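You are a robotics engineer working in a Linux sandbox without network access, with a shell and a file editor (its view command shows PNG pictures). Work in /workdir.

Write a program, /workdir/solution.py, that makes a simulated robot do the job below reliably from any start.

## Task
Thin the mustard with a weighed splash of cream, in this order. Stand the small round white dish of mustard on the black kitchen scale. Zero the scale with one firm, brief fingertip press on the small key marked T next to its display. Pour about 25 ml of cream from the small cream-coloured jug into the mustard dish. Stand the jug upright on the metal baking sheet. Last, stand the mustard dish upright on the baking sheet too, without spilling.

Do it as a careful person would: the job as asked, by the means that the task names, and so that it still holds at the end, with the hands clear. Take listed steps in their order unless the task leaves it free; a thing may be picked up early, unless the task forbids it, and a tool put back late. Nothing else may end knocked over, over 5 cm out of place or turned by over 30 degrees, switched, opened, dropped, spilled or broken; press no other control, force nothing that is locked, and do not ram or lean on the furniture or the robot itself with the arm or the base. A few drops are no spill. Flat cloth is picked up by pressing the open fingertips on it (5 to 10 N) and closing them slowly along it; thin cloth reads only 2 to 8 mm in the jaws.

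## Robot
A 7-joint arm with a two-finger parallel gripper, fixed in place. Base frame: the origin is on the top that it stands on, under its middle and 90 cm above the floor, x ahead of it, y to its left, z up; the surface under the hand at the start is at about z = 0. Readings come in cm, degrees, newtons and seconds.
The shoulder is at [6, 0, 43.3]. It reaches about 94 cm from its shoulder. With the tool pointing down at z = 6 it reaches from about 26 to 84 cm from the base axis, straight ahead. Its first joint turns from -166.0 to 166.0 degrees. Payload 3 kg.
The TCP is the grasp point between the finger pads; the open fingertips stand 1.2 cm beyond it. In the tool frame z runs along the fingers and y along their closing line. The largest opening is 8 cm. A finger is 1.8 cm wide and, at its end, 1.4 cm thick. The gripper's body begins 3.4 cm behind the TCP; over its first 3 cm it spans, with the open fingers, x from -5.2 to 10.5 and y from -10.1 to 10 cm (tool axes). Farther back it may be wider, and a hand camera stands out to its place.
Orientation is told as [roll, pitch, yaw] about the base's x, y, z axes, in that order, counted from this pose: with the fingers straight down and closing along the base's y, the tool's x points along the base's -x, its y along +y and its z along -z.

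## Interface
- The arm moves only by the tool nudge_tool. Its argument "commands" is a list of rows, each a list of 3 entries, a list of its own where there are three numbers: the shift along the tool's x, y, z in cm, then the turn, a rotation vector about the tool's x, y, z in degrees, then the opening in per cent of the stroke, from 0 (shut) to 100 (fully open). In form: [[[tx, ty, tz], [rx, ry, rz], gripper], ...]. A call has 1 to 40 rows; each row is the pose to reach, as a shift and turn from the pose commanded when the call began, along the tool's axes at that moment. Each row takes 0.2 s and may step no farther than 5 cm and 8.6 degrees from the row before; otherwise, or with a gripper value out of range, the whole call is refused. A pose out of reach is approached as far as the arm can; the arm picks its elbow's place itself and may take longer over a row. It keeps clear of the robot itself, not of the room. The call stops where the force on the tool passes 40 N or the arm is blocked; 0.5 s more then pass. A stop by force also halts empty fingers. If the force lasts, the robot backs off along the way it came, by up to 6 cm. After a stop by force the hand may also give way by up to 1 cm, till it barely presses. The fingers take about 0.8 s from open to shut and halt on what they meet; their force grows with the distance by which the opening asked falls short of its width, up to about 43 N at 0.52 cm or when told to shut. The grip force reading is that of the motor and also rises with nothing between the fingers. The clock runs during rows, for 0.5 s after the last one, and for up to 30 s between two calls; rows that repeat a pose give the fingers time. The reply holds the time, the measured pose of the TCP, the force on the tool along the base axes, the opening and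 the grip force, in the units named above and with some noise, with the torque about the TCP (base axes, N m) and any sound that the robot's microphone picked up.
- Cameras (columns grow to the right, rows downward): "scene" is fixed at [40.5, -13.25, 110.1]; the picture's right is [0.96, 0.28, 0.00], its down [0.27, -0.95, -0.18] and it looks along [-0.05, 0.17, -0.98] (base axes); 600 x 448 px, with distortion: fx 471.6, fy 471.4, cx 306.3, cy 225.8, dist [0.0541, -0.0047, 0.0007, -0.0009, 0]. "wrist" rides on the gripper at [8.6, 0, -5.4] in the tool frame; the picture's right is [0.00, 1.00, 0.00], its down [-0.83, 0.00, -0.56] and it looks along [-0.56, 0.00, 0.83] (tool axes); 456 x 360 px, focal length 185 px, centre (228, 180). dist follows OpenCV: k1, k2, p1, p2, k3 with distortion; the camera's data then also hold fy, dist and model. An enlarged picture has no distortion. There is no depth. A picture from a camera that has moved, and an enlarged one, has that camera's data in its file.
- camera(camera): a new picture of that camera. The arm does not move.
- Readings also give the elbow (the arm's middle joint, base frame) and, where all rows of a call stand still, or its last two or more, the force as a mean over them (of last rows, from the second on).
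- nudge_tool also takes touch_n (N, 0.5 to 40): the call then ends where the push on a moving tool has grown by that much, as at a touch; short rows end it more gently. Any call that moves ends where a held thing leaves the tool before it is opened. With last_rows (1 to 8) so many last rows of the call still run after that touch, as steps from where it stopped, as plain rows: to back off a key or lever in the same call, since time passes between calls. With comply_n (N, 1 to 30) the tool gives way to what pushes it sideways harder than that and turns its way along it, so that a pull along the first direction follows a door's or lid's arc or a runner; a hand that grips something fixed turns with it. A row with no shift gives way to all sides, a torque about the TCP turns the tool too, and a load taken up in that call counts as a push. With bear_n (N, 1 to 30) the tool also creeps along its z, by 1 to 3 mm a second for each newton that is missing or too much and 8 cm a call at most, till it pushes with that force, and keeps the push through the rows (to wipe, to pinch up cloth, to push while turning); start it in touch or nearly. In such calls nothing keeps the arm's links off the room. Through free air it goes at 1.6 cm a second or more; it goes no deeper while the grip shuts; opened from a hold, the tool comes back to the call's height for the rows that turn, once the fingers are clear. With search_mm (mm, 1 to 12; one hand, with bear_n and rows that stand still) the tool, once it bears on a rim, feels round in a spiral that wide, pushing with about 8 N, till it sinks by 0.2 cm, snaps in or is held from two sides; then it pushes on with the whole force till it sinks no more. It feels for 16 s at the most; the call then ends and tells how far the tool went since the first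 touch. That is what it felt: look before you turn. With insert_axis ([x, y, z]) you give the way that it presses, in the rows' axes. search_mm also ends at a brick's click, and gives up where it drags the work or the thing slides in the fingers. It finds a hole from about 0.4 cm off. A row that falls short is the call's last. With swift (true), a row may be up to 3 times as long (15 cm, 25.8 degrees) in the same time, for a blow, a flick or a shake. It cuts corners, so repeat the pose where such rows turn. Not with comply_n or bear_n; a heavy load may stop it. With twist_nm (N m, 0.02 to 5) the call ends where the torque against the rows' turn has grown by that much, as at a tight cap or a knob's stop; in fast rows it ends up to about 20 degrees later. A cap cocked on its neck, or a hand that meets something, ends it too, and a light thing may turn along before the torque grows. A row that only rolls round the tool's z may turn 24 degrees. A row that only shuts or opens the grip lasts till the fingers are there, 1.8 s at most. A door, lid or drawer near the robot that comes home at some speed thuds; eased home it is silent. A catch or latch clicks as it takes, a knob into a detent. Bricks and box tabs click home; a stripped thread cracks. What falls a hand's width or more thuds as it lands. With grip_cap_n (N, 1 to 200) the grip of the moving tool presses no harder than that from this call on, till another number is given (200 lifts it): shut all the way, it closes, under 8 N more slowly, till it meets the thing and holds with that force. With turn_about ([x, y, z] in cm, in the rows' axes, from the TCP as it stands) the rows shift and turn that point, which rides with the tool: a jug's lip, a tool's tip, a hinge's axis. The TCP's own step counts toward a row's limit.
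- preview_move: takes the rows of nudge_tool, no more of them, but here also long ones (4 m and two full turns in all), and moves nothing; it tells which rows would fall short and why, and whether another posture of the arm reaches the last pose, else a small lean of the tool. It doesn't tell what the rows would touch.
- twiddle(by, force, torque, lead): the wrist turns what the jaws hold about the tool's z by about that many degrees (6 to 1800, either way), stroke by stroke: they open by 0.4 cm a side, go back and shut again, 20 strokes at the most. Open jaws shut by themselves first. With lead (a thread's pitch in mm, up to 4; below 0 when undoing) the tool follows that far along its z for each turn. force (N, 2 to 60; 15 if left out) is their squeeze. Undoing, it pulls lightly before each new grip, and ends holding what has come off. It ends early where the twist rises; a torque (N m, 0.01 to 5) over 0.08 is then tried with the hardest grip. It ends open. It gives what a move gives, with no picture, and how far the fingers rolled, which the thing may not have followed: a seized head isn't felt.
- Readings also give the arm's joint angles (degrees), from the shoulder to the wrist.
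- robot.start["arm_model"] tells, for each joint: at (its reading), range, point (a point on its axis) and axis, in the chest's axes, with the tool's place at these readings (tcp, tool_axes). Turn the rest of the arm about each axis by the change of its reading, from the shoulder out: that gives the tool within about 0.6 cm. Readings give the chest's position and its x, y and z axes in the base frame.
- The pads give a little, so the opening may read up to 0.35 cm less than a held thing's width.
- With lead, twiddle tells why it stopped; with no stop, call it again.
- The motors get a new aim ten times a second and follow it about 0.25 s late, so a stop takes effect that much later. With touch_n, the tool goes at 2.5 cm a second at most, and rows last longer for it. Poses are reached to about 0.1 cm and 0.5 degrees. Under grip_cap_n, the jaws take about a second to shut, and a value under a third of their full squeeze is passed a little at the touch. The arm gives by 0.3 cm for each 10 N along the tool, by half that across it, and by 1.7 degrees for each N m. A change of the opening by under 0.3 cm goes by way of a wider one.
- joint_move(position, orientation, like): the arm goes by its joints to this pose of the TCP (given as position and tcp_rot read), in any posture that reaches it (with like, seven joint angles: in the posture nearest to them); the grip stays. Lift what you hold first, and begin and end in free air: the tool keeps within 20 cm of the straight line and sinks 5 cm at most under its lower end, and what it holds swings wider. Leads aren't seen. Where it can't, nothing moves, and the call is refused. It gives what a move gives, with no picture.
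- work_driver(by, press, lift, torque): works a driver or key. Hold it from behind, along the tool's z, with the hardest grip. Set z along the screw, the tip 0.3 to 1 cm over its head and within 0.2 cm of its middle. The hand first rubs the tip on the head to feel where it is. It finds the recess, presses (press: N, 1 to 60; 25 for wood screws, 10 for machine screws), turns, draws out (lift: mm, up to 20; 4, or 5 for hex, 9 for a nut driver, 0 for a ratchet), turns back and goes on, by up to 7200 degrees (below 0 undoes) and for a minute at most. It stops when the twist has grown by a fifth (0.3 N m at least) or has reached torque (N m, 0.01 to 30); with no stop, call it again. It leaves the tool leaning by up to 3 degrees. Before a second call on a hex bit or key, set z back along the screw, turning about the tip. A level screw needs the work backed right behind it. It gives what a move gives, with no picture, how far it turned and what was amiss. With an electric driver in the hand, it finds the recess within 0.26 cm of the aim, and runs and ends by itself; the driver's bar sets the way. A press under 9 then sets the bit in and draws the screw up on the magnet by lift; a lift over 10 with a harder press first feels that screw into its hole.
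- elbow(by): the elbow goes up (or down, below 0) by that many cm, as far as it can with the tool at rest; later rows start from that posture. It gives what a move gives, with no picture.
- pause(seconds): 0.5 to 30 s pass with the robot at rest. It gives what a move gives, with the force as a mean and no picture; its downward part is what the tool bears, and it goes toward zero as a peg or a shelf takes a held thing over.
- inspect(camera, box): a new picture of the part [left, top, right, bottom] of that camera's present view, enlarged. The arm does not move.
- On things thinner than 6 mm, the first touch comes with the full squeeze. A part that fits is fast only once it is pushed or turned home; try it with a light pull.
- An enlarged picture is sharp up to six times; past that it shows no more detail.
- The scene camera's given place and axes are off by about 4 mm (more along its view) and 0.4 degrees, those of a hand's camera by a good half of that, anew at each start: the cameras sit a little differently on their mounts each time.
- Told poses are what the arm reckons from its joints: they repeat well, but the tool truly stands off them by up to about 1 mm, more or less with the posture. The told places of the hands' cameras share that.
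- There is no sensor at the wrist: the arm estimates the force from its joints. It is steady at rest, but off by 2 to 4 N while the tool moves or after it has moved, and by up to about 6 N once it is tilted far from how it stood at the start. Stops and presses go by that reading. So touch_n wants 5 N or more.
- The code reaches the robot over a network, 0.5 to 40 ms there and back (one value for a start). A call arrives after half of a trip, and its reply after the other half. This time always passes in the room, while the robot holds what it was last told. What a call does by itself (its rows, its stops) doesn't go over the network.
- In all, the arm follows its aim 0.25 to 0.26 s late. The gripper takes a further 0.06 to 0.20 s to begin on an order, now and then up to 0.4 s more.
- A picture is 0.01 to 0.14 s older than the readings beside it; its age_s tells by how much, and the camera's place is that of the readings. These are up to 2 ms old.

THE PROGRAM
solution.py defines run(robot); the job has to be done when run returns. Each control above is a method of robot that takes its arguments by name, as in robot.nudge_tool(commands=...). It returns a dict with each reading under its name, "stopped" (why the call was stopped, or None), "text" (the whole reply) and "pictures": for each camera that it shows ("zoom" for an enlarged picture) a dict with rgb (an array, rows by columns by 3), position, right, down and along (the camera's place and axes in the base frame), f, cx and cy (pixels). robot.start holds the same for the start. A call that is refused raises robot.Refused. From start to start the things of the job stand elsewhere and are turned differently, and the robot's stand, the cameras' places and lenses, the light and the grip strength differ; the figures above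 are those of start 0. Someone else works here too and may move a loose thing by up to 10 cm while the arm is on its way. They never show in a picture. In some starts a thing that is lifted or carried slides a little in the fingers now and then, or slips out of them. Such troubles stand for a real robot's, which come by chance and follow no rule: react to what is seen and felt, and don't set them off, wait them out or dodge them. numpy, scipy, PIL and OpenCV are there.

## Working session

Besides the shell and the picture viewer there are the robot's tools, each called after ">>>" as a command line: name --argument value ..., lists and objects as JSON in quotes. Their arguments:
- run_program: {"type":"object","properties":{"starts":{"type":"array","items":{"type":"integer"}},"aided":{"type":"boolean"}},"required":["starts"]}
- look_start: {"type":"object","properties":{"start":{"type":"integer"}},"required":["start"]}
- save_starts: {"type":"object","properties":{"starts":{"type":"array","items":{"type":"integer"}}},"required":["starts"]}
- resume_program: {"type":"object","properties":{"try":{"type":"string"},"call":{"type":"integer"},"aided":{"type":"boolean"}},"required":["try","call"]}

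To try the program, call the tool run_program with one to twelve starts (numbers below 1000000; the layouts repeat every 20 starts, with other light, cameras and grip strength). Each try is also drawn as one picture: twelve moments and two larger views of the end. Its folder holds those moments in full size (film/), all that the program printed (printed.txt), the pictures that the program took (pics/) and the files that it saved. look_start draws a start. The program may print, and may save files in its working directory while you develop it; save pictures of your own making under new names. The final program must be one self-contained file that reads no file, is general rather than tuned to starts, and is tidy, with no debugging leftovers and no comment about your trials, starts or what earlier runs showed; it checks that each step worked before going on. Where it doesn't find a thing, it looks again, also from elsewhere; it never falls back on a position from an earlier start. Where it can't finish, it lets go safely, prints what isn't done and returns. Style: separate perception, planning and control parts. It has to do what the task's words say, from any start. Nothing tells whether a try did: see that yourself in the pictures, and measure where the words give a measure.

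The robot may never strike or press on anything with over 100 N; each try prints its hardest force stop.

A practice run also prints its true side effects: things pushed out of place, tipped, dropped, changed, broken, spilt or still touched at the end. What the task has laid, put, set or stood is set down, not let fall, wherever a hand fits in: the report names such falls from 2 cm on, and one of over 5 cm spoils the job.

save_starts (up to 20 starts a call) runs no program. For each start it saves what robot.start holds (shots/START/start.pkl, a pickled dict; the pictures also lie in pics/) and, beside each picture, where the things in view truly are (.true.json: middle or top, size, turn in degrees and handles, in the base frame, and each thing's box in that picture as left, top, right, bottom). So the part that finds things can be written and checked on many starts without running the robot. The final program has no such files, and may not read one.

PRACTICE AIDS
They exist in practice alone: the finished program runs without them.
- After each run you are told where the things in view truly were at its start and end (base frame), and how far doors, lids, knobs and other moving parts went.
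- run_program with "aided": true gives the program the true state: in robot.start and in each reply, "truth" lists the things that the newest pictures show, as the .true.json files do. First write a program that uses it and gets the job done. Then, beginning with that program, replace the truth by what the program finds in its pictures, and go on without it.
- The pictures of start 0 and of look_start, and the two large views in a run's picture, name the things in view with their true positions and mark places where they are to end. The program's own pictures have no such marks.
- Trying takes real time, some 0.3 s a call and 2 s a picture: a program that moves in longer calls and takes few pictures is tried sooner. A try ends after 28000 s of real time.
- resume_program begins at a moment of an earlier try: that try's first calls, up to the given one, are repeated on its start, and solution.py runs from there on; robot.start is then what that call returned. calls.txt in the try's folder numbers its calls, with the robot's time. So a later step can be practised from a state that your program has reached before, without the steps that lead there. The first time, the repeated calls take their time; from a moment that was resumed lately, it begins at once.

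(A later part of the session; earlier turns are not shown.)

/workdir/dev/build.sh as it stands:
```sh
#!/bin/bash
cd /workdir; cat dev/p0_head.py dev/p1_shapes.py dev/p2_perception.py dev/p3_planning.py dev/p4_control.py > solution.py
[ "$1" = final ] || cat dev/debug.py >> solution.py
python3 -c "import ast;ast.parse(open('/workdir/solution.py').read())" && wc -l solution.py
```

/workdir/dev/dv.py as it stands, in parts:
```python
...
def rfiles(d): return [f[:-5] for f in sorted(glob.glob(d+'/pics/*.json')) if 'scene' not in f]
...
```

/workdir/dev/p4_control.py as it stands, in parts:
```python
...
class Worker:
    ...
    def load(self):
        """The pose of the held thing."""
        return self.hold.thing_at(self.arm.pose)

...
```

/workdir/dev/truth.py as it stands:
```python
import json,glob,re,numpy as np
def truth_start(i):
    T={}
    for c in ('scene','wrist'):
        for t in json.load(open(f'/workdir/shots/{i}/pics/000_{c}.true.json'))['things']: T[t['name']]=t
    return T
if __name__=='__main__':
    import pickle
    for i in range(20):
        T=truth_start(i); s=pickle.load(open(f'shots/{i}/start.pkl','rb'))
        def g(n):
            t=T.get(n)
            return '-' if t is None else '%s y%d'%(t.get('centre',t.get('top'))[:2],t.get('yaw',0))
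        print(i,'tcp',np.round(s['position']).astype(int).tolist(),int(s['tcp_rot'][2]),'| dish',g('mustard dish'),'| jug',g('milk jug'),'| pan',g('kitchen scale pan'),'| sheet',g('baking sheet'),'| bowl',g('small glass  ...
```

```bash
cd /workdir; cat dev/p2_perception.py; dev/build.sh final; cp solution.py dev/solution_v8.py; python3 -m pyflakes solution.py 2>&1 | head
```

```text
# ---------------------------------------------------------------------------------------------------------------------
# Perception. Things are found by laying their outlines over the edges in a picture of the wrist camera.
# ---------------------------------------------------------------------------------------------------------------------

def edge_field(rgb):
    """For each pixel, how clear an edge is (0 to about 1) and twice the angle of its normal, as two channels."""
    shade = cv2.GaussianBlur(np.log(rgb + 25.0), (0, 0), 0.7)
    slope = (cv2.Sobel(shade, -1, 1, 0) + 1j * cv2.Sobel(shade, -1, 0, 1)) / 8
    square = (slope ** 2).mean(2)
    strength = np.abs(square).astype(np.float32)
    field = square / (0.5 * strength + cv2.GaussianBlur(strength, (0, 0), 2.0) + 0.018 ** 2)
    return np.dstack([field.real, field.imag]).astype(np.float32)


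def edge_along(run):
    """What edge_field holds on a clear edge that runs along these vectors."""
    x, y = run[..., 0], run[..., 1]
    return np.stack([y * y - x * x, -2 * x * y], -1) / np.maximum(x * x + y * y, 1e-12)[..., None]


class View:
    """A picture with its camera. Hulls (convex clouds of points) that stand in the way are masked out."""

    def __init__(self, picture, eye_shift=0.0, hulls=()):
        self.rgb = np.asarray(picture["rgb"], np.float32)
        self.eye = np.asarray(picture["position"], float) + eye_shift
        self.axes = np.array([picture["right"], picture["down"], picture["along"]], float)
        self.f, self.centre = picture["f"], np.array([picture["cx"], picture["cy"]])
        self.clear = self.outside(hulls)
        self.fields = {}

    def outside(self, hulls):
        """An image that is 1 where none of these hulls shows, and 0 elsewhere."""
        image = np.ones(self.rgb.shape[:2], np.float32)
        for hull in hulls:
            cv2.fillConvexPoly(image, cv2.convexHull(np.round(self.pixels(hull)).astype(np.int32)), 0.0)
        return cv2.erode(image, np.ones((5, 5), np.uint8), borderValue=0)

    def pixels(self, points):
        seen = (np.asarray(points) - self.eye) @ self.axes.T
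        return seen[..., :2] / np.maximum(seen[..., 2:], 0.05) * self.f + self.centre

    def sample(self, image, points):
        """The image's values at a row or a grid of points; zero outside the picture."""
        values = cv2.remap(image, np.atleast_3d(self.pixels(points).T).T.astype(np.float32), None, cv2.INTER_LINEAR)
        return values.reshape(np.shape(points)[:-1] + image.shape[2:])

    def colours(self, points):
        """Red, green and blue of those of the points that are in view."""
        seen = self.sample(self.clear, points) > 0.5
        return self.sample(self.rgb, points)[seen].T + 1.0 if seen.any() else np.ones((3, 1))

    def field(self, blur):
        if not self.fields:
            self.fields[0] = edge_field(self.rgb) * self.clear[..., None]
        if blur not in self.fields:
            self.fields[blur] = cv2.GaussianBlur(self.fields[0], (0, 0), blur)
        return self.fields[blur]

    def traced(self, shape, pose, count=160):
        """Strokes spread evenly over what shows of an outline, their length in pixels, and their share of it."""
        pairs = shape.outline(pose.own(self.eye))
        seen = self.sample(self.clear, pose(pairs.mean(1))) > 0.5
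        run = np.cumsum(seen * np.linalg.norm(np.diff(self.pixels(pose(pairs)), axis=1)[:, 0], axis=1))
        lengths = np.linalg.norm(pairs[:, 1] - pairs[:, 0], axis=1)
        chosen = np.searchsorted(run, (np.arange(count) + 0.5) / count * run[-1])
        return pairs[chosen], run[-1], lengths @ seen / lengths.sum()

    def agreement(self, pairs, blur=0):
        """For sets of strokes (sets x strokes x 2 x 3): how well each set lies on edges that run its way."""
        ends = self.pixels(pairs)
        field = cv2.remap(self.field(blur), ends.mean(-2).astype(np.float32), None, cv2.INTER_LINEAR)
        return (field * edge_along(ends[..., 1, :] - ends[..., 0, :])).sum(-1).mean(-1)


@dataclass
class Match:
    pose: Pose
    score: float
    share: float


def best_of(matches):
    return max(matches, key=lambda match: match.score, default=None)


def fit(view, shape, start, spread, about=np.zeros(3), rounds=9, crowd=300):
    """Move an outline onto the picture's edges by drawing ever narrower crowds of poses round the best ones.

    spread: how far off start may be, as a shift ahead, aside and up, and a yaw and a pitch about its point about.
    """
    random = np.random.default_rng(0)
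    spread = np.asarray(spread, float)

    def moved(steps):
        axes = turned(start.yaw + steps[..., 3], start.pitch + steps[..., 4])
        return Pose(start(about), start.yaw)(steps[..., :3]) - axes @ about, axes

    def pose_at(step):
        return Pose(moved(step)[0], start.yaw + step[3], start.pitch + step[4])

    middle, scatter = np.zeros(5), np.eye(5)
    for _ in range(rounds):
        pairs = view.traced(shape, pose_at(middle * spread))[0]
        draws = random.multivariate_normal(middle, scatter, crowd)
        origins, axes = moved(draws * spread)
        placed = (pairs.reshape(-1, 3) @ axes.transpose(0, 2, 1) + origins[:, None]).reshape(crowd, -1, 2, 3)
        wander = np.median(view.pixels(placed[:, ::8, 0]).std(0).max(-1))
        blur = max(b for b in (0, 1, 2, 4) if b <= wander / 2)
        best = draws[np.argsort(-view.agreement(placed, blur))[:crowd // 15]]
        middle, scatter = best.mean(0), 1.3 * np.cov(best.T) + 0.06 * scatter
    pose = pose_at(middle * spread)
    pairs, _, share = view.traced(shape, pose)
    return Match(pose, float(view.agreement(pose(pairs)[None])[0]), share)


def settle(view, shape, pose):
    """The match next to a rough pose of a thing that stands upright."""
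    spread = shape.place_doubt, shape.place_doubt, 0.0, shape.yaw_doubt, 0.0
    return fit(view, shape, pose, spread, rounds=8, crowd=180)


def rough_poses(view, shape, around, reach, count):
    """The likeliest poses of a thing's rim within reach of a point on what it stands on."""
    cell = 0.25 if len(shape.yaws) == 1 else 0.4
    half = int(span(shape.rim).max() / cell) + 1
    ticks = np.arange(-int(reach / cell) - half, int(reach / cell) + half + 1) * cell
    ground = around + np.dstack([*np.meshgrid(ticks, ticks), np.zeros((len(ticks),) * 2)])
    level = ground + shape.rim[..., 2].mean() * UP
    clear = cv2.erode(view.sample(view.clear, level), np.ones((3, 3), np.uint8))
    field = cv2.GaussianBlur(edge_field(view.sample(view.rgb, level)) * clear[..., None], (0, 0), 0.8)
    scores = []
    for yaw in shape.yaws:
        pairs = Pose(np.zeros(3), yaw)(shape.rim)
        column, row = np.round(pairs.mean(1)[:, :2] / cell).astype(int).T + half
        kernel = np.zeros((2 * half + 1, 2 * half + 1, 2), np.float32)
        np.add.at(kernel, (row, column), edge_along(pairs[:, 1] - pairs[:, 0]))
        scores.append(sum(cv2.filter2D(field[..., k], -1, kernel[..., k], borderType=cv2.BORDER_CONSTANT)
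                          for k in (0, 1)))
    score, yaw = np.max(scores, 0), np.take(shape.yaws, np.argmax(scores, 0))
    possible = (span(ground - around) < reach) & (span(ground - SHOULDER) > 16.0) & (span(ground - SHOULDER) < 88.0)
    peaks = (score == cv2.dilate(score, np.ones((9, 9), np.uint8))) & (score > 0) & possible
    order = np.argsort(-score[peaks])[:count]
    return [Pose(p, float(y)) for p, y in zip(ground[peaks][order], yaw[peaks][order])]


def best_turn(view, shape, place):
    """The yaw at which a round thing's handle and spout account for the most edges."""
    def gain(pose):
        pairs, length, _ = view.traced(shape, pose)
        return (view.agreement(pose(pairs)[None], 1)[0] - 0.15) * length

    return max((Pose(place, turn) for turn in shape.turns), key=gain)


def coloured_right(view, shape, pose):
    """Whether the colours fit: mustard in a white dish, a pale window in a dark scale, a grey sheet."""
    def blueness(points):
        _, green, blue = view.colours(pose(points))
        return blue / green

    def greens(points):
        return view.colours(pose(points))[1]

    if shape is DISH:
        rim = np.median(blueness(ring(3.85, 2.85)))
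        filling = np.percentile(blueness(np.vstack([ring(r, 1.0) for r in (0.8, 1.8, 2.8)])), 15)
        return rim > 0.62 and filling < 0.87 * rim
    if shape is SCALE:
        window = oblong(1.8, 5.2, 0.1, 0.0, 0.3) + SCALE.display.middle
        return np.median(greens(window)) > 1.3 * np.percentile(greens(oblong(19.5, 14.0, 1.0, 1.8, 1.0)), 25)
    if shape is SHEET:
        return np.percentile(blueness(box(np.arange(-15, 16, 2), np.arange(-9, 10, 2), (0.4,))), 30) > 0.72
    return True


def locate(view, shape, around, reach):
    """The best match of a thing standing upright within reach of a point on its support, or None."""
    found = []
    for pose in rough_poses(view, shape, around, reach, 4):
        match = settle(view, shape, pose)
        if len(shape.turns) > 1 and match.score > 0.3:
            match = settle(view, shape, best_turn(view, shape, match.pose.p))
        if match.score > shape.least_score and match.share > 0.55 and coloured_right(view, shape, match.pose):
            found.append(match)
    return best_of(found)


def close_pose(view, shape, pose, least_score):
    """A vessel's pose next to its known one, in a view from close by, or None. A handle may be off by its own width."""
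    turns = np.unique(shape.yaw_doubt * np.array([-3.5, 0.0, 3.5]))
    starts = [Pose(pose.p, pose.yaw + turn, pose.pitch) for turn in turns]
    match = best_of(fit(view, shape, start, (0.4, 0.4, 0.0, shape.yaw_doubt, 0.0)) for start in starts)
    return match.pose if match.score > least_score and span(match.pose.p - pose.p) < 1.5 else None


def perched_pose(view, pose):
    """The dish's pose next to a rough one, if it has come to lie across an edge: raised, or leaning any way."""
    rim = DISH.height * UP
    ways = [(0.0, 0.0, 0.4), (0.0, 0.0, 1.8)] + [(yaw, 18.0, 1.0) for yaw in np.arange(0.0, 360.0, 60.0)]
    starts = [Pose(pose.p * FLAT + z * UP + rim - turned(yaw, tilt) @ rim, yaw, tilt) for yaw, tilt, z in ways]
    return best_of(fit(view, DISH, start, (0.5, 0.5, 0.3, start.pitch, start.pitch / 6), rim) for start in starts).pose


def still_there(view, shape, pose):
    """Whether what little shows of a large thing fits its old pose, and fits no other pose nearby clearly better."""
    old = settle(view, shape, pose)
    others = (settle(view, shape, other) for other in rough_poses(view, shape, pose.p, 12.0, 2))
    return old.score > shape.least_close_score and span(old.pose.p - pose.p) < 2.0 and not any(
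        other.score > old.score + 0.1 and span(other.pose.p - old.pose.p) > 2.0 for other in others)


def camera_offset(picture, tool, opening):
    """How far the camera sits off its told place, in the tool's frame, from where the picture shows the fingers."""
    match = fit(View(picture), Hand(opening), tool, (0.3, 0.3, 0.3, 0.0, 0.0))
    return -tool.own(match.pose.p), match.score


def gripped_pose(view, shape, expected):
    """Where a thing stands once the fingers have shut on it; as expected, unless the view clearly shows otherwise."""
    match = fit(view, shape, expected, (0.15, 0.08, 0.1, 0.5, 0.0))
    return match.pose if match.score > shape.least_score else expected


def held_pose(view, shape, expected, pivot):
    """Where a thing hangs that may have sunk between the fingers and swung about their pivot; None if unclear."""
    pivot = expected.own(pivot)
    found = []
    for sink, swing in [(0.0, 0.0), (0.6, 0.0)] + [(0.0, swing) for swing in shape.swings]:
        axes = turned(expected.yaw, expected.pitch + swing)
        start = Pose(expected(pivot) - sink * UP - axes @ pivot, expected.yaw, expected.pitch + swing)
        found.append(fit(view, shape, start, (0.02, 0.03, 0.2, 0.4, 2.5), pivot, rounds=6, crowd=160))
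    match = max(found, key=lambda match: match.score - 0.001 * abs(match.pose.pitch - expected.pitch))
    return match.pose if match.score > 0.42 else None


def table_cover(view, ground, hulls):
    """For a grid of points on the table's level: which are in view beside these hulls, show wood, and show clutter."""
    red, green, blue = np.moveaxis(view.sample(cv2.GaussianBlur(view.rgb, (0, 0), 0.8), ground) + 1.0, -1, 0)
    near = span(ground - view.eye) < 0.9 * view.eye[2]
    seen = near & (view.sample(view.clear * view.outside(hulls), ground) > 0.99)
    brown = seen & (blue < 0.56 * red) & (green > 0.5 * red) & (green < 0.9 * red)
    lit = seen & (red > 0.45 * np.percentile(np.r_[red[brown & (red > 35)], 100.0], 85))
    clutter = cv2.morphologyEx((lit & ~brown).astype(np.uint8), cv2.MORPH_OPEN, np.ones((3, 3), np.uint8))
    return seen, lit & brown, clutter > 0


FONT = """
..+####+.. ...+##+... ..+####+.. ..+####+.. .....###+. .########. ..+####+.. +########+ ..+####+.. ..+####+.. ...........
.+######+. .+####+... .+######+. .#######+. ....+###+. .#####+++. .+######+. +########+ .###++###. .+######+. ...........
.###..+##. .##+##+... +##+..+##. +##+..+##. ...+####+. .##+...... .##+..+#+. ......+##. .##+..+##+ .##+..+##. ....++.....
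.##+...##+ .+..##+... .++...+##. .++...+##. ...##+##+. .##+...... +##....... .....+##+. .##+..+##+ +##....##+ ..+####+##+
.##+...##+ ....##+... ......+##. ......###. ..+#+.##+. .##+++++.. +##.+++... .....##+.. .##+..+##. +##....##+ ..###++###+
+##+...##+ ....##+... .....+##+. ...+###+.. ..##..##+. .#######+. +#######+. ....+##... ..######.. .##+..+##+ .+##+..+##+
+##+...##+ ....##+... ....+##+.. ...+###+.. .##+..##+. .##+++###+ +###++###. ....##+... .+######+. .###++###+ .+##....##+
+##+...##+ ....##+... ...+##+... ....++###. +#+...##+. ......+##+ +##+..+##+ ...+##.... .##+..+##+ ..####+##+ .+##....##+
.##+...##+ ....##+... ..###+.... ......+##+ ####+####+ .......##+ +##....##+ ...###.... +##....##+ ...++..##+ .+##....##+
.##+..+##. ....##+... .+##+..... +##....##+ ########## +++....##+ +##+..+##+ ...##+.... +##....##+ ......+##. .+##....##+
.+##+.###. ...+##+... +###+++++. +##+++###+ ......##+. +##+..+##. .###++###. ..+##+.... +##+..+##+ .##+..##+. .+##+..+##+
..######+. +########+ +########+ .+######+. ......##+. .+######+. .+######+. ..+##..... .+######+. .+######.. ..+####+##+
...+##+... .+++++++++ ++++++++++ ..+###++.. ......+++. ..++##++.. ...+##++.. ..+#+..... ..++##++.. ..++##+... ...++++.##+
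.......... .......... .......... .......... .......... .......... .......... .......... .......... .......... ........##+
.......... .......... .......... .......... .......... .......... .......... .......... .......... .......... ..##+..+##.
.......... .......... .......... .......... .......... .......... .......... .......... .......... .......... ..+######+.
.......... .......... .......... .......... .......... .......... .......... .......... .......... .......... ....++++...
"""


def glyph(index):
    rows = [line.split()[index] for line in FONT.strip().splitlines()]
    levels = np.array([[".+#".index(mark) for mark in row] for row in rows], np.float32)
    return cv2.GaussianBlur(cv2.resize(np.pad(levels, ((1, 0), (0, 0))), None, fx=2, fy=2), (0, 0), 0.7)


def number_in(grey):
    """The number in a straightened picture of the display, in which a digit is 20 pixels wide; None if unclear."""
    grey = cv2.GaussianBlur(grey, (0, 0), 0.8) + 1.0
    ink = np.pad(1.0 - grey / cv2.morphologyEx(grey, cv2.MORPH_CLOSE, np.ones((11, 11))), 6)
    _, clearness, _, (column, row) = cv2.minMaxLoc(cv2.matchTemplate(ink, glyph(10), cv2.TM_CCOEFF_NORMED))
    # The text is centred, so the place of the unit tells how many digits there are and whether a minus leads them.
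    off, count, sign = min((abs(48 + 10 * n + 6 * (s < 0) - column), n, s) for n, s in product((1, 2, 3), (1, -1)))
    if clearness < 0.6 or off > 2 or row < 1:
        return None
    number = 0
    for left in column - 10 - 20 * np.arange(count, 0, -1):
        cell = ink[row - 1:row + 37, left - 2:left + 23]
        fits = np.array([cv2.matchTemplate(cell, glyph(digit), cv2.TM_CCOEFF_NORMED).max() for digit in range(10)])
        second, first = np.sort(fits)[-2:]
        if first < 0.72 or 1 - second < 1.3 * (1 - first):
            return None
        number = 10 * number + int(fits.argmax())
    return sign * number


def display_pose(view, scale):
    """The scale's pose next to its known one, from an enlarged picture of its display."""
    starts = [scale] + [scale.shifted(by) for by in 0.6 * heading(scale.yaw + np.arange(45.0, 360.0, 90.0))]
    spread, middle = (0.3, 0.3, 0.1, 1.0, 0.0), SCALE.display.middle
    return best_of(fit(view, SCALE.display, start, spread, middle, rounds=7, crowd=120) for start in starts).pose


def read_display(view, scale):
    """The grams that the scale shows in an enlarged picture; None if they are partly hidden or unclear."""
    y, x = np.meshgrid((48.5 - np.arange(98)) * 0.0585, (19.5 - np.arange(40)) * 0.0585)
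    window = display_pose(view, scale)(SCALE.display.middle + np.dstack([x, y, 0 * x]))
    if view.sample(view.clear, window[4:-4, 8:-8]).min() < 0.5:
        return None
    return number_in(view.sample(view.rgb, window).mean(2))
1331 solution.py
python3.13: No module named pyflakes
```

>>> run_program --starts '[120,117,109,110,111,112,113,114,115,116,118,119]' --aided false

```text
start 120: the program ran to its end; ended at 302 s after 192 calls; force stops 0; side effects: none; picture: runs/026_start120/film.png
truly, at the start (base frame, cm): mustard dish middle [52.8, 33.8, 1.6], turned -176.0 degrees; kitchen scale pan top [54.8, 17.0, 1.8], turned -90.0 degrees; kitchen scale tare button middle [44.4, 11.5, 1.9], slid to -0.0 (shut 0.0, open 0.2); milk jug middle [21.8, 22.1, 5.0], turned 151.0 degrees; baking sheet top [48.5, -9.5, 0.4], turned 0.0 degrees; small glass bowl middle [31.4, 55.8, 2.3], turned -90.0 degrees; spoon middle [24.5, 11.5, 0.9], turned 6.0 degrees; teaspoon middle [22.5, 7.0, 0.7], turned -2.0 degrees; kitchen scale middle [53.0, 17.0, 0.9], turned -90.0 degrees
truly, at the end (base frame, cm): mustard dish middle [40.2, -9.5, 2.0], turned 137.0 degrees; kitchen scale pan top [54.8, 17.0, 1.8], turned -90.0 degrees; kitchen scale tare button middle [44.4, 11.5, 1.9], slid to -0.0 (shut 0.0, open 0.2); milk jug middle [55.2, -4.9, 5.4], turned 122.0 degrees; baking sheet top [48.5, -9.5, 0.4], turned 0.0 degrees; baking sheet middle [48.5, -9.5, 0.9], turned 0.0 degrees; whisk middle [25.0, -10.5, 2.7], turned -87.0 degrees; kitchen scale middle [53.0, 17.0, 0.9], turned -90.0 degrees; tongs middle [18.9, -11.2, 1.5], turned -92.0 degrees; teaspoon middle [22.5, 7.0, 0.7], turned -2.0 degrees; spoon middle [24.5, 11.5,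 0.9], turned 6.0 degrees
truly, parts that move: kitchen scale tare button slides from 0 (shut) to 2 (open) mm: -0 at the start, -0 to -0 on the way, -0 at the end
Done: 25 g of cream is in the mustard; the jug and the dish stand on the baking sheet.

start 117: the program ran to its end; ended at 281 s after 173 calls; force stops 0; side effects: none; picture: runs/026_start117/film.png
truly, at the start (base frame, cm): mustard dish middle [54.0, 8.7, 1.6], turned 105.0 degrees; kitchen scale pan top [54.3, -23.2, 1.8], turned -135.0 degrees; kitchen scale tare button middle [43.1, -19.7, 1.9], slid to -0.0 (shut 0.0, open 0.2); milk jug middle [45.5, -2.8, 5.0], turned 120.0 degrees; baking sheet top [31.1, -37.5, 0.4], turned -45.0 degrees; small glass bowl middle [65.2, 20.8, 2.3], turned -135.0 degrees; spoon middle [29.0, -5.7, 0.9], turned -39.0 degrees; teaspoon middle [24.4, -7.4, 0.7], turned -47.0 degrees
truly, at the end (base frame, cm): mustard dish middle [25.8, -32.2, 2.0], turned 55.0 degrees; kitchen scale pan top [54.3, -23.2, 1.8], turned -135.0 degrees; kitchen scale tare button middle [43.1, -19.7, 1.9], slid to -0.0 (shut 0.0, open 0.2); milk jug middle [39.3, -39.1, 5.4], turned 77.0 degrees; baking sheet top [31.1, -37.5, 0.4], turned -45.0 degrees; baking sheet middle [31.1, -37.5, 0.9], turned -45.0 degrees; whisk middle [13.8, -21.6, 2.7], turned -132.0 degrees; kitchen scale middle [53.0, -21.9, 0.9], turned -135.0 degrees; tongs middle [9.0, -17.7, 1.5], turned -137.0 degrees; teaspoon middle [24.4, -7.4, 0.7], turned -47.0 degrees; spoon middle [29.0, -5.7, 0.9], turned -39.0 degrees
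truly, parts that move: kitchen scale tare button slides from 0 (shut) to 2 (open) mm: -0 at the start, -0 to -0 on the way, -0 at the end
Done: 26 g of cream is in the mustard; the jug and the dish stand on the baking sheet.

start 109: the program ran to its end; ended at 231 s after 158 calls; force stops 0; side effects: none; picture: runs/026_start109/film.png
truly, at the start (base frame, cm): mustard dish middle [66.0, 37.1, 1.6], turned 170.0 degrees; kitchen scale pan top [54.8, 22.0, 1.8], turned -90.0 degrees; kitchen scale tare button middle [44.4, 16.5, 1.9], slid to -0.0 (shut 0.0, open 0.2); milk jug middle [28.0, 31.0, 5.0], turned -104.0 degrees; baking sheet top [53.2, -9.2, 0.4], turned -177.0 degrees; baking sheet middle [53.2, -9.2, 0.9], turned -177.0 degrees; whisk middle [25.0, -5.5, 2.7], turned -87.0 degrees
truly, at the end (base frame, cm): mustard dish middle [45.0, -6.4, 2.0], turned 170.0 degrees; kitchen scale pan top [54.8, 22.0, 1.8], turned -90.0 degrees; kitchen scale tare button middle [44.4, 16.5, 1.9], slid to -0.0 (shut 0.0, open 0.2); milk jug middle [60.0, -3.7, 5.4], turned 122.0 degrees; baking sheet top [53.2, -9.2, 0.4], turned -177.0 degrees; baking sheet middle [53.2, -9.2, 0.9], turned -177.0 degrees; whisk middle [25.0, -5.5, 2.7], turned -87.0 degrees; kitchen scale middle [53.0, 22.0, 0.9], turned -90.0 degrees; tongs middle [18.9, -6.2, 1.5], turned -92.0 degrees
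truly, parts that move: kitchen scale tare button slides from 0 (shut) to 2 (open) mm: -0 at the start, -0 to -0 on the way, -0 at the end
Done: 24 g of cream is in the mustard; the jug and the dish stand on the baking sheet.

start 110: the program ran to its end; ended at 237 s after 163 calls; force stops 0; side effects: none; picture: runs/026_start110/film.png
truly, at the start (base frame, cm): mustard dish middle [65.8, 27.0, 1.6], turned -93.0 degrees; kitchen scale pan top [54.8, 12.0, 1.8], turned -90.0 degrees; kitchen scale tare button middle [44.4, 6.5, 1.9], slid to -0.0 (shut 0.0, open 0.2); milk jug middle [13.0, 30.6, 5.0], turned 138.0 degrees; baking sheet top [48.5, -14.5, 0.4], turned 0.0 degrees; small glass bowl middle [31.4, 50.8, 2.3], turned -90.0 degrees; rectangular dish middle [27.3, 70.3, 3.4], turned -90.0 degrees
truly, at the end (base frame, cm): mustard dish middle [40.9, -14.5, 2.0], turned -108.0 degrees; kitchen scale pan top [54.8, 12.0, 1.8], turned -90.0 degrees; kitchen scale tare button middle [44.4, 6.5, 1.9], slid to -0.0 (shut 0.0, open 0.2); milk jug middle [55.3, -9.8, 5.4], turned 122.0 degrees; baking sheet top [48.5, -14.5, 0.4], turned 0.0 degrees; baking sheet middle [48.5, -14.5, 0.9], turned 0.0 degrees; whisk middle [25.0, -15.5, 2.7], turned -87.0 degrees; kitchen scale middle [53.0, 12.0, 0.9], turned -90.0 degrees; tongs middle [18.9, -16.2, 1.5], turned -92.0 degrees; teaspoon middle [22.5, 2.0, 0.7], turned -2.0 degrees; spoon middle [24.5, 6.5, 0.9], turned 6.0 degrees
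truly, parts that move: kitchen scale tare button slides from 0 (shut) to 2 (open) mm: -0 at the start, -0 to -0 on the way, -0 at the end
Done: 25 g of cream is in the mustard; the jug and the dish stand on the baking sheet.

start 111: the program ran to its end; ended at 231 s after 158 calls; force stops 0; side effects: none; picture: runs/026_start111/film.png
truly, at the start (base frame, cm): mustard dish middle [55.8, 40.3, 1.6], turned -30.0 degrees; kitchen scale pan top [54.8, 22.0, 1.8], turned -90.0 degrees; kitchen scale tare button middle [44.4, 16.5, 1.9], slid to -0.0 (shut 0.0, open 0.2); milk jug middle [19.4, 41.0, 5.0], turned -100.0 degrees; baking sheet top [48.5, -4.5, 0.4], turned 0.0 degrees; kitchen scale middle [53.0, 22.0, 0.9], turned -90.0 degrees; spoon middle [24.5, 16.5, 0.9], turned 6.0 degrees; teaspoon middle [22.5, 12.0, 0.7], turned -2.0 degrees
truly, at the end (base frame, cm): mustard dish middle [41.0, -4.6, 2.0], turned -61.0 degrees; kitchen scale pan top [54.8, 22.0, 1.8], turned -90.0 degrees; kitchen scale tare button middle [44.4, 16.5, 1.9], slid to -0.0 (shut 0.0, open 0.2); milk jug middle [55.1, 0.1, 5.4], turned 121.0 degrees; baking sheet top [48.5, -4.5, 0.4], turned 0.0 degrees; baking sheet middle [48.5, -4.5, 0.9], turned 0.0 degrees; whisk middle [25.0, -5.5, 2.7], turned -87.0 degrees; kitchen scale middle [53.0, 22.0, 0.9], turned -90.0 degrees; tongs middle [18.9, -6.2, 1.5], turned -92.0 degrees; teaspoon middle [22.5, 12.0, 0.7], turned -2.0 degrees; spoon middle [24.5, 16.5, 0.9], turned 6.0 degrees
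truly, parts that move: kitchen scale tare button slides from 0 (shut) to 2 (open) mm: -0 at the start, -0 to -0 on the way, -0 at the end
Done: 25 g of cream is in the mustard; the jug and the dish stand on the baking sheet.

start 112: the program ran to its end; ended at 234 s after 162 calls; force stops 0; side effects: none; picture: runs/026_start112/film.png
truly, at the start (base frame, cm): mustard dish middle [38.5, 40.1, 1.6], turned 58.0 degrees; kitchen scale pan top [54.8, 17.0, 1.8], turned -90.0 degrees; kitchen scale tare button middle [44.4, 11.5, 1.9], slid to -0.0 (shut 0.0, open 0.2); milk jug middle [13.6, 40.9, 5.0], turned 158.0 degrees; baking sheet top [48.5, -9.5, 0.4], turned 0.0 degrees; baking sheet middle [48.5, -9.5, 0.9], turned 0.0 degrees; whisk middle [25.0, -10.5, 2.7], turned -87.0 degrees; tongs middle [18.9, -11.2, 1.5], turned -92.0 degrees; kitchen scale middle [53.0, 17.0, 0.9], turned -90.0 degrees; teaspoon middle [22.5, 7.0, 0.7], turned -2.0 degrees; spoon middle [24.5, 11.5, 0.9], turned 6.0 degrees
truly, at the end (base frame, cm): mustard dish middle [40.3, -9.6, 2.0], turned 44.0 degrees; kitchen scale pan top [54.8, 17.0, 1.8], turned -90.0 degrees; kitchen scale tare button middle [44.4, 11.5, 1.9], slid to -0.0 (shut 0.0, open 0.2); milk jug middle [55.2, -4.8, 5.4], turned 123.0 degrees; baking sheet top [48.5, -9.5, 0.4], turned 0.0 degrees; baking sheet middle [48.5, -9.5, 0.9], turned 0.0 degrees; whisk middle [25.0, -10.5, 2.7], turned -87.0 degrees; kitchen scale middle [53.0, 17.0, 0.9], turned -90.0 degrees; tongs middle [18.9, -11.2, 1.5], turned -92.0 degrees; teaspoon middle [22.5, 7.0, 0.7], turned -2.0 degrees; spoon middle [24.5, 11.5, 0.9], turned 6.0 degrees
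truly, parts that move: kitchen scale tare button slides from 0 (shut) to 2 (open) mm: -0 at the start, -0 to -0 on the way, -0 at the end
Done: 25 g of cream is in the mustard; the jug and the dish stand on the baking sheet.

start 113: the program ran to its end; ended at 230 s after 160 calls; force stops 0; side effects: none; picture: runs/026_start113/film.png
truly, at the start (base frame, cm): mustard dish middle [64.0, -7.6, 1.6], turned -107.0 degrees; kitchen scale pan top [54.3, -23.2, 1.8], turned -135.0 degrees; kitchen scale tare button middle [43.1, -19.7, 1.9], slid to -0.0 (shut 0.0, open 0.2); milk jug middle [46.6, 4.1, 5.0], turned -132.0 degrees; baking sheet top [31.1, -37.5, 0.4], turned -45.0 degrees; kitchen scale middle [53.0, -21.9, 0.9], turned -135.0 degrees; baking sheet middle [31.1, -37.5, 0.9], turned -45.0 degrees; spoon middle [29.0, -5.7, 0.9], turned -39.0 degrees; whisk middle [13.8, -21.6, 2.7], turned -132.0 degrees
truly, at the end (base frame, cm): mustard dish middle [25.8, -32.1, 2.0], turned -120.0 degrees; kitchen scale pan top [54.3, -23.2, 1.8], turned -135.0 degrees; kitchen scale tare button middle [43.1, -19.7, 1.9], slid to -0.0 (shut 0.0, open 0.2); milk jug middle [39.3, -38.8, 5.4], turned 77.0 degrees; baking sheet top [31.1, -37.5, 0.4], turned -45.0 degrees; baking sheet middle [31.1, -37.5, 0.9], turned -45.0 degrees; whisk middle [13.8, -21.6, 2.7], turned -132.0 degrees; kitchen scale middle [53.0, -21.9, 0.9], turned -135.0 degrees; tongs middle [9.0, -17.7, 1.5], turned -137.0 degrees; teaspoon middle [24.4, -7.4, 0.7], turned -47.0 degrees; spoon middle [29.0, -5.7, 0.9], turned -39.0 degrees
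truly, parts that move: kitchen scale tare button slides from 0 (shut) to 2 (open) mm: -0 at the start, -0 to -0 on the way, -0 at the end
Done: 25 g of cream is in the mustard; the jug and the dish stand on the baking sheet.

start 114: the program ran to its end; ended at 241 s after 166 calls; force stops 0; side effects: none; picture: runs/026_start114/film.png
truly, at the start (base frame, cm): mustard dish middle [22.2, 44.6, 1.6], turned 37.0 degrees; kitchen scale pan top [40.9, 36.6, 1.8], turned -45.0 degrees; kitchen scale tare button middle [37.4, 25.4, 1.9], slid to -0.0 (shut 0.0, open 0.2); milk jug middle [7.8, 34.0, 5.0], turned -160.0 degrees; baking sheet top [55.1, 13.5, 0.4], turned 45.0 degrees; kitchen scale middle [39.6, 35.4, 0.9], turned -45.0 degrees; zucchini stick middle [18.2, 69.2, 1.9], turned -65.0 degrees; zucchini stick middle [29.0, 71.2, 1.9], turned -71.0 degrees; zucchini stick middle [28.0, 74.5, 1.8], turned -72.0 degrees; zucchini stick middle [25.3, 77.9, 4.2], turned 17.0 degrees; zucchini stick middle [16.3, 73.3, 2.1], turned -61.0 degrees; small glass bowl middle [-3.1, 47.5, 2.3], turned -45.0 degrees
truly, at the end (base frame, cm): mustard dish middle [49.2, 7.8, 2.0], turned 38.0 degrees; kitchen scale pan top [40.9, 36.6, 1.8], turned -45.0 degrees; kitchen scale tare button middle [37.4, 25.4, 1.9], slid to -0.0 (shut 0.0, open 0.2); milk jug middle [56.6, 21.7, 5.4], turned 166.0 degrees; baking sheet top [55.1, 13.5, 0.4], turned 45.0 degrees; baking sheet middle [55.1, 13.5, 0.9], turned 45.0 degrees; whisk middle [39.2, -3.9, 2.7], turned -42.0 degrees; kitchen scale middle [39.6, 35.4, 0.9], turned -45.0 degrees; tongs middle [35.4, -8.6, 1.5], turned -47.0 degrees; teaspoon middle [25.1, 6.7, 0.7], turned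 43.0 degrees; spoon middle [23.3, 11.3, 0.9], turned 51.0 degrees
truly, parts that move: kitchen scale tare button slides from 0 (shut) to 2 (open) mm: -0 at the start, -0 to -0 on the way, -0 at the end
Done: 25 g of cream is in the mustard; the jug and the dish stand on the baking sheet.

start 115: the program ran to its end; ended at 246 s after 165 calls; force stops 0; side effects: none; picture: runs/026_start115/film.png
truly, at the start (base frame, cm): mustard dish middle [51.3, 35.6, 1.6], turned 21.0 degrees; kitchen scale pan top [54.8, 17.0, 1.8], turned -90.0 degrees; kitchen scale tare button middle [44.4, 11.5, 1.9], slid to -0.0 (shut 0.0, open 0.2); milk jug middle [29.2, 27.4, 5.0], turned 48.0 degrees; baking sheet top [48.5, -9.5, 0.4], turned 0.0 degrees; baking sheet middle [48.5, -9.5, 0.9], turned 0.0 degrees; whisk middle [25.0, -10.5, 2.7], turned -87.0 degrees; kitchen scale middle [53.0, 17.0, 0.9], turned -90.0 degrees; tongs middle [18.9, -11.2, 1.5], turned -92.0 degrees; teaspoon middle [22.5, 7.0, 0.7], turned -2.0 degrees; spoon middle [24.5, 11.5, 0.9], turned 6.0 degrees
truly, at the end (base frame, cm): mustard dish middle [40.8, -6.3, 2.0], turned 5.0 degrees; kitchen scale pan top [54.8, 17.0, 1.8], turned -90.0 degrees; kitchen scale tare button middle [44.4, 11.5, 1.9], slid to -0.0 (shut 0.0, open 0.2); milk jug middle [55.0, -4.7, 5.4], turned 122.0 degrees; baking sheet top [48.5, -9.5, 0.4], turned 0.0 degrees; baking sheet middle [48.5, -9.5, 0.9], turned 0.0 degrees; whisk middle [25.0, -10.5, 2.7], turned -87.0 degrees; kitchen scale middle [53.0, 17.0, 0.9], turned -90.0 degrees; tongs middle [18.9, -11.2, 1.5], turned -92.0 degrees; teaspoon middle [22.5, 7.0, 0.7], turned -2.0 degrees; spoon middle [24.5, 11.5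, 0.9], turned 6.0 degrees
truly, parts that move: kitchen scale tare button slides from 0 (shut) to 2 (open) mm: -0 at the start, -0 to -0 on the way, -0 at the end
Done: 26 g of cream is in the mustard; the jug and the dish stand on the baking sheet.

start 116: the program ran to its end; ended at 227 s after 156 calls; force stops 0; side effects: none; picture: runs/026_start116/film.png
truly, at the start (base frame, cm): mustard dish middle [58.3, 32.7, 1.6], turned -96.0 degrees; kitchen scale pan top [54.8, 17.0, 1.8], turned -90.0 degrees; kitchen scale tare button middle [44.4, 11.5, 1.9], slid to -0.0 (shut 0.0, open 0.2); milk jug middle [27.0, 38.7, 5.0], turned -118.0 degrees; baking sheet top [48.5, -9.5, 0.4], turned 0.0 degrees; spoon middle [24.5, 11.5, 0.9], turned 6.0 degrees; small glass bowl middle [31.4, 55.8, 2.3], turned -90.0 degrees; kitchen scale middle [53.0, 17.0, 0.9], turned -90.0 degrees; teaspoon middle [22.5, 7.0, 0.7], turned -2.0 degrees
truly, at the end (base frame, cm): mustard dish middle [40.2, -12.5, 2.0], turned -79.0 degrees; kitchen scale pan top [54.8, 17.0, 1.8], turned -90.0 degrees; kitchen scale tare button middle [44.4, 11.5, 1.9], slid to -0.0 (shut 0.0, open 0.2); milk jug middle [54.2, -6.0, 5.4], turned 167.0 degrees; baking sheet top [48.5, -9.5, 0.4], turned 0.0 degrees; baking sheet middle [48.5, -9.5, 0.9], turned 0.0 degrees; whisk middle [25.0, -10.5, 2.7], turned -87.0 degrees; kitchen scale middle [53.0, 17.0, 0.9], turned -90.0 degrees; tongs middle [18.9, -11.2, 1.5], turned -92.0 degrees; teaspoon middle [22.5, 7.0, 0.7], turned -2.0 degrees; spoon middle [24.5, 11.5, 0.9], turned 6.0 degrees
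truly, parts that move: kitchen scale tare button slides from 0 (shut) to 2 (open) mm: -0 at the start, -0 to -0 on the way, -0 at the end
Done: 26 g of cream is in the mustard; the jug and the dish stand on the baking sheet.

start 118: the program ran to its end; ended at 236 s after 165 calls; force stops 0; side effects: none; picture: runs/026_start118/film.png
truly, at the start (base frame, cm): mustard dish middle [53.6, 38.3, 1.6], turned 156.0 degrees; kitchen scale pan top [54.8, 22.0, 1.8], turned -90.0 degrees; kitchen scale tare button middle [44.4, 16.5, 1.9], slid to -0.0 (shut 0.0, open 0.2); milk jug middle [39.9, 43.1, 5.0], turned 137.0 degrees; baking sheet top [48.5, -4.5, 0.4], turned 0.0 degrees; baking sheet middle [48.5, -4.5, 0.9], turned 0.0 degrees; whisk middle [25.0, -5.5, 2.7], turned -87.0 degrees; tongs middle [18.9, -6.2, 1.5], turned -92.0 degrees; teaspoon middle [22.5, 12.0, 0.7], turned -2.0 degrees
truly, at the end (base frame, cm): mustard dish middle [40.4, -4.5, 2.0], turned 124.0 degrees; kitchen scale pan top [54.8, 22.0, 1.8], turned -90.0 degrees; kitchen scale tare button middle [44.4, 16.5, 1.9], slid to -0.0 (shut 0.0, open 0.2); milk jug middle [55.4, 0.0, 5.4], turned 122.0 degrees; baking sheet top [48.5, -4.5, 0.4], turned 0.0 degrees; baking sheet middle [48.5, -4.5, 0.9], turned 0.0 degrees; whisk middle [25.0, -5.5, 2.7], turned -87.0 degrees; kitchen scale middle [53.0, 22.0, 0.9], turned -90.0 degrees; tongs middle [18.9, -6.2, 1.5], turned -92.0 degrees; teaspoon middle [22.5, 12.0, 0.7], turned -2.0 degrees; spoon middle [24.5, 16.5, 0.9], turned 6.0 degrees
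truly, parts that move: kitchen scale tare button slides from 0 (shut) to 2 (open) mm: -0 at the start, -0 to -0 on the way, -0 at the end
Done: 26 g of cream is in the mustard; the jug and the dish stand on the baking sheet.

start 119: the program ran to its end; ended at 250 s after 165 calls; force stops 0; side effects: none; picture: runs/026_start119/film.png
truly, at the start (base frame, cm): mustard dish middle [50.0, 32.6, 1.6], turned 84.0 degrees; kitchen scale pan top [54.8, 17.0, 1.8], turned -90.0 degrees; kitchen scale tare button middle [44.4, 11.5, 1.9], slid to -0.0 (shut 0.0, open 0.2); milk jug middle [27.8, 29.8, 5.0], turned 34.0 degrees; baking sheet top [48.5, -9.5, 0.4], turned 0.0 degrees; small glass bowl middle [31.4, 55.8, 2.3], turned -90.0 degrees; kitchen scale middle [53.0, 17.0, 0.9], turned -90.0 degrees; spoon middle [24.5, 11.5, 0.9], turned 6.0 degrees; zucchini stick middle [61.9, 56.0, 1.9], turned -110.0 degrees; teaspoon middle [22.5, 7.0, 0.7], turned -2.0 degrees; zucchini stick middle [63.4, 60.3, 2.1], turned -106.0 degrees
truly, at the end (base frame, cm): mustard dish middle [40.2, -9.5, 2.0], turned 71.0 degrees; kitchen scale pan top [54.8, 17.0, 1.8], turned -90.0 degrees; kitchen scale tare button middle [44.4, 11.5, 1.9], slid to -0.0 (shut 0.0, open 0.2); milk jug middle [55.2, -5.1, 5.4], turned 122.0 degrees; baking sheet top [48.5, -9.5, 0.4], turned 0.0 degrees; baking sheet middle [48.5, -9.5, 0.9], turned 0.0 degrees; whisk middle [25.0, -10.5, 2.7], turned -87.0 degrees; kitchen scale middle [53.0, 17.0, 0.9], turned -90.0 degrees; tongs middle [18.9, -11.2, 1.5], turned -92.0 degrees; teaspoon middle [22.5, 7.0, 0.7], turned -2.0 degrees; spoon middle [24.5, 11.5, 0.9], turned 6.0 degrees
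truly, parts that move: kitchen scale tare button slides from 0 (shut) to 2 (open) mm: -0 at the start, -0 to -0 on the way, -0 at the end
Done: 25 g of cream is in the mustard; the jug and the dish stand on the baking sheet.
```

```bash
cd /workdir; cmp solution.py dev/solution_v8.py && echo same; for n in 120 117; do echo == $n; grep -n -i "stop\|left the\|joint_move\|refus" runs/026_start$n/calls.txt | cut -c1-200 | head -20; done; head -5 runs/026_start120/calls.txt | cut -c1-200
```

```text
same
== 120
4:4 14.8 s joint_move
44:44 83.0 s joint_move
64:64 126.4 s joint_move
164:164 263.1 s joint_move
== 117
1 2.8 s nudge_tool
2 2.8 s camera
3 12.7 s nudge_tool
4 14.8 s joint_move
5 14.8 s camera
```

View /workdir/runs/026_start120/film.png

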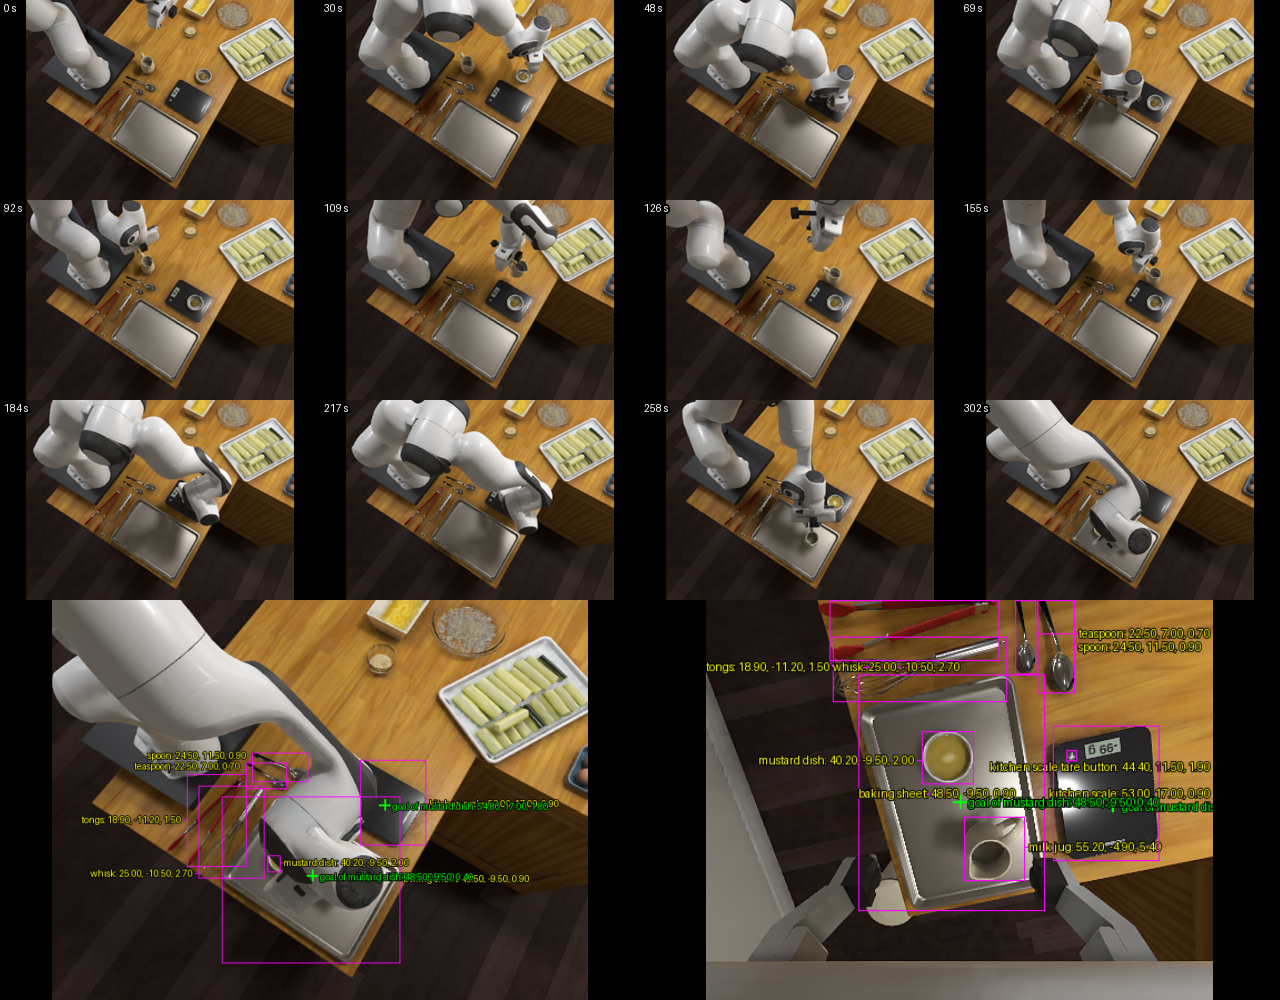

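```bash
cd /workdir; cat > /tmp/w1.py <<'E'
import sys
exec(open('/workdir/dev/dv.py').read())
for d in sorted(glob.glob('/workdir/runs/%s_start*'%sys.argv[1])):
    calls=[l.split() for l in open(d+'/calls.txt') if l[0].isdigit()]
    cams=[c for c in calls if c[3] in('camera','inspect')]
    fs=[f for f in rfiles(d) if '/000_' not in f]
    s=''
    for f,c in zip(fs,cams):
        if c[3]=='inspect': s+='z'; continue
        J=json.load(open(f+'.json')); z=J['position'][2]
        s+='S' if z>45 else 'O' if z>33 else '.'
    print(d[-9:],s)
E
python3 /tmp/w1.py 026
```

```text
_start109 SSO........OzzzzzO..........zzzzzzzzzzzzzzzzz.zz........OO.........OO
_start110 SSO........OzzzzzO...........zzzzzzzzzzzzzzzzzz.zz........OO.........OO
_start111 SSO........OzzzzzO...........zzzzzzzzzzzzzzzzz.zz........OO.........OO
_start112 SSO........OzzzzzO...........zzzzzzzzzzzzzzzzzzz.zz........OO.........OO
_start113 SSO........OzzzzzO..........zzzzzzzzzzzzzzzzzz.zz........OO.........OO
_start114 SSO........OzzzzzO..........zzzzzzzzzzzzzzzzzzzzz.zz........OO.........OO
_start115 SSO........OzzzzzO............zzzzzzzzzzzzzzzzzz.zz........OO.........OO
_start116 SSO........OzzzzzO..........zzzzzzzzzzzzzzzz.zz........OO.........OO
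_start117 SSO...SSO........OzzzzzO..........zzzzzzzzzzzzzzzzz.zz........OO.........OO
_start118 SSO........OzzzzzO.........zzzzzzzzzzzzzzzzzzzzzz.zz........OO.........OO
_start119 SSO........OzzzzzO............zzzzzzzzzzzzzzzzzz.zz........OO.........OO
_start120 SSO........OzzzzzO.....SSO.........zzzzzzzzzzzzzzzzzzzzzz.zz........OO.........OO
```

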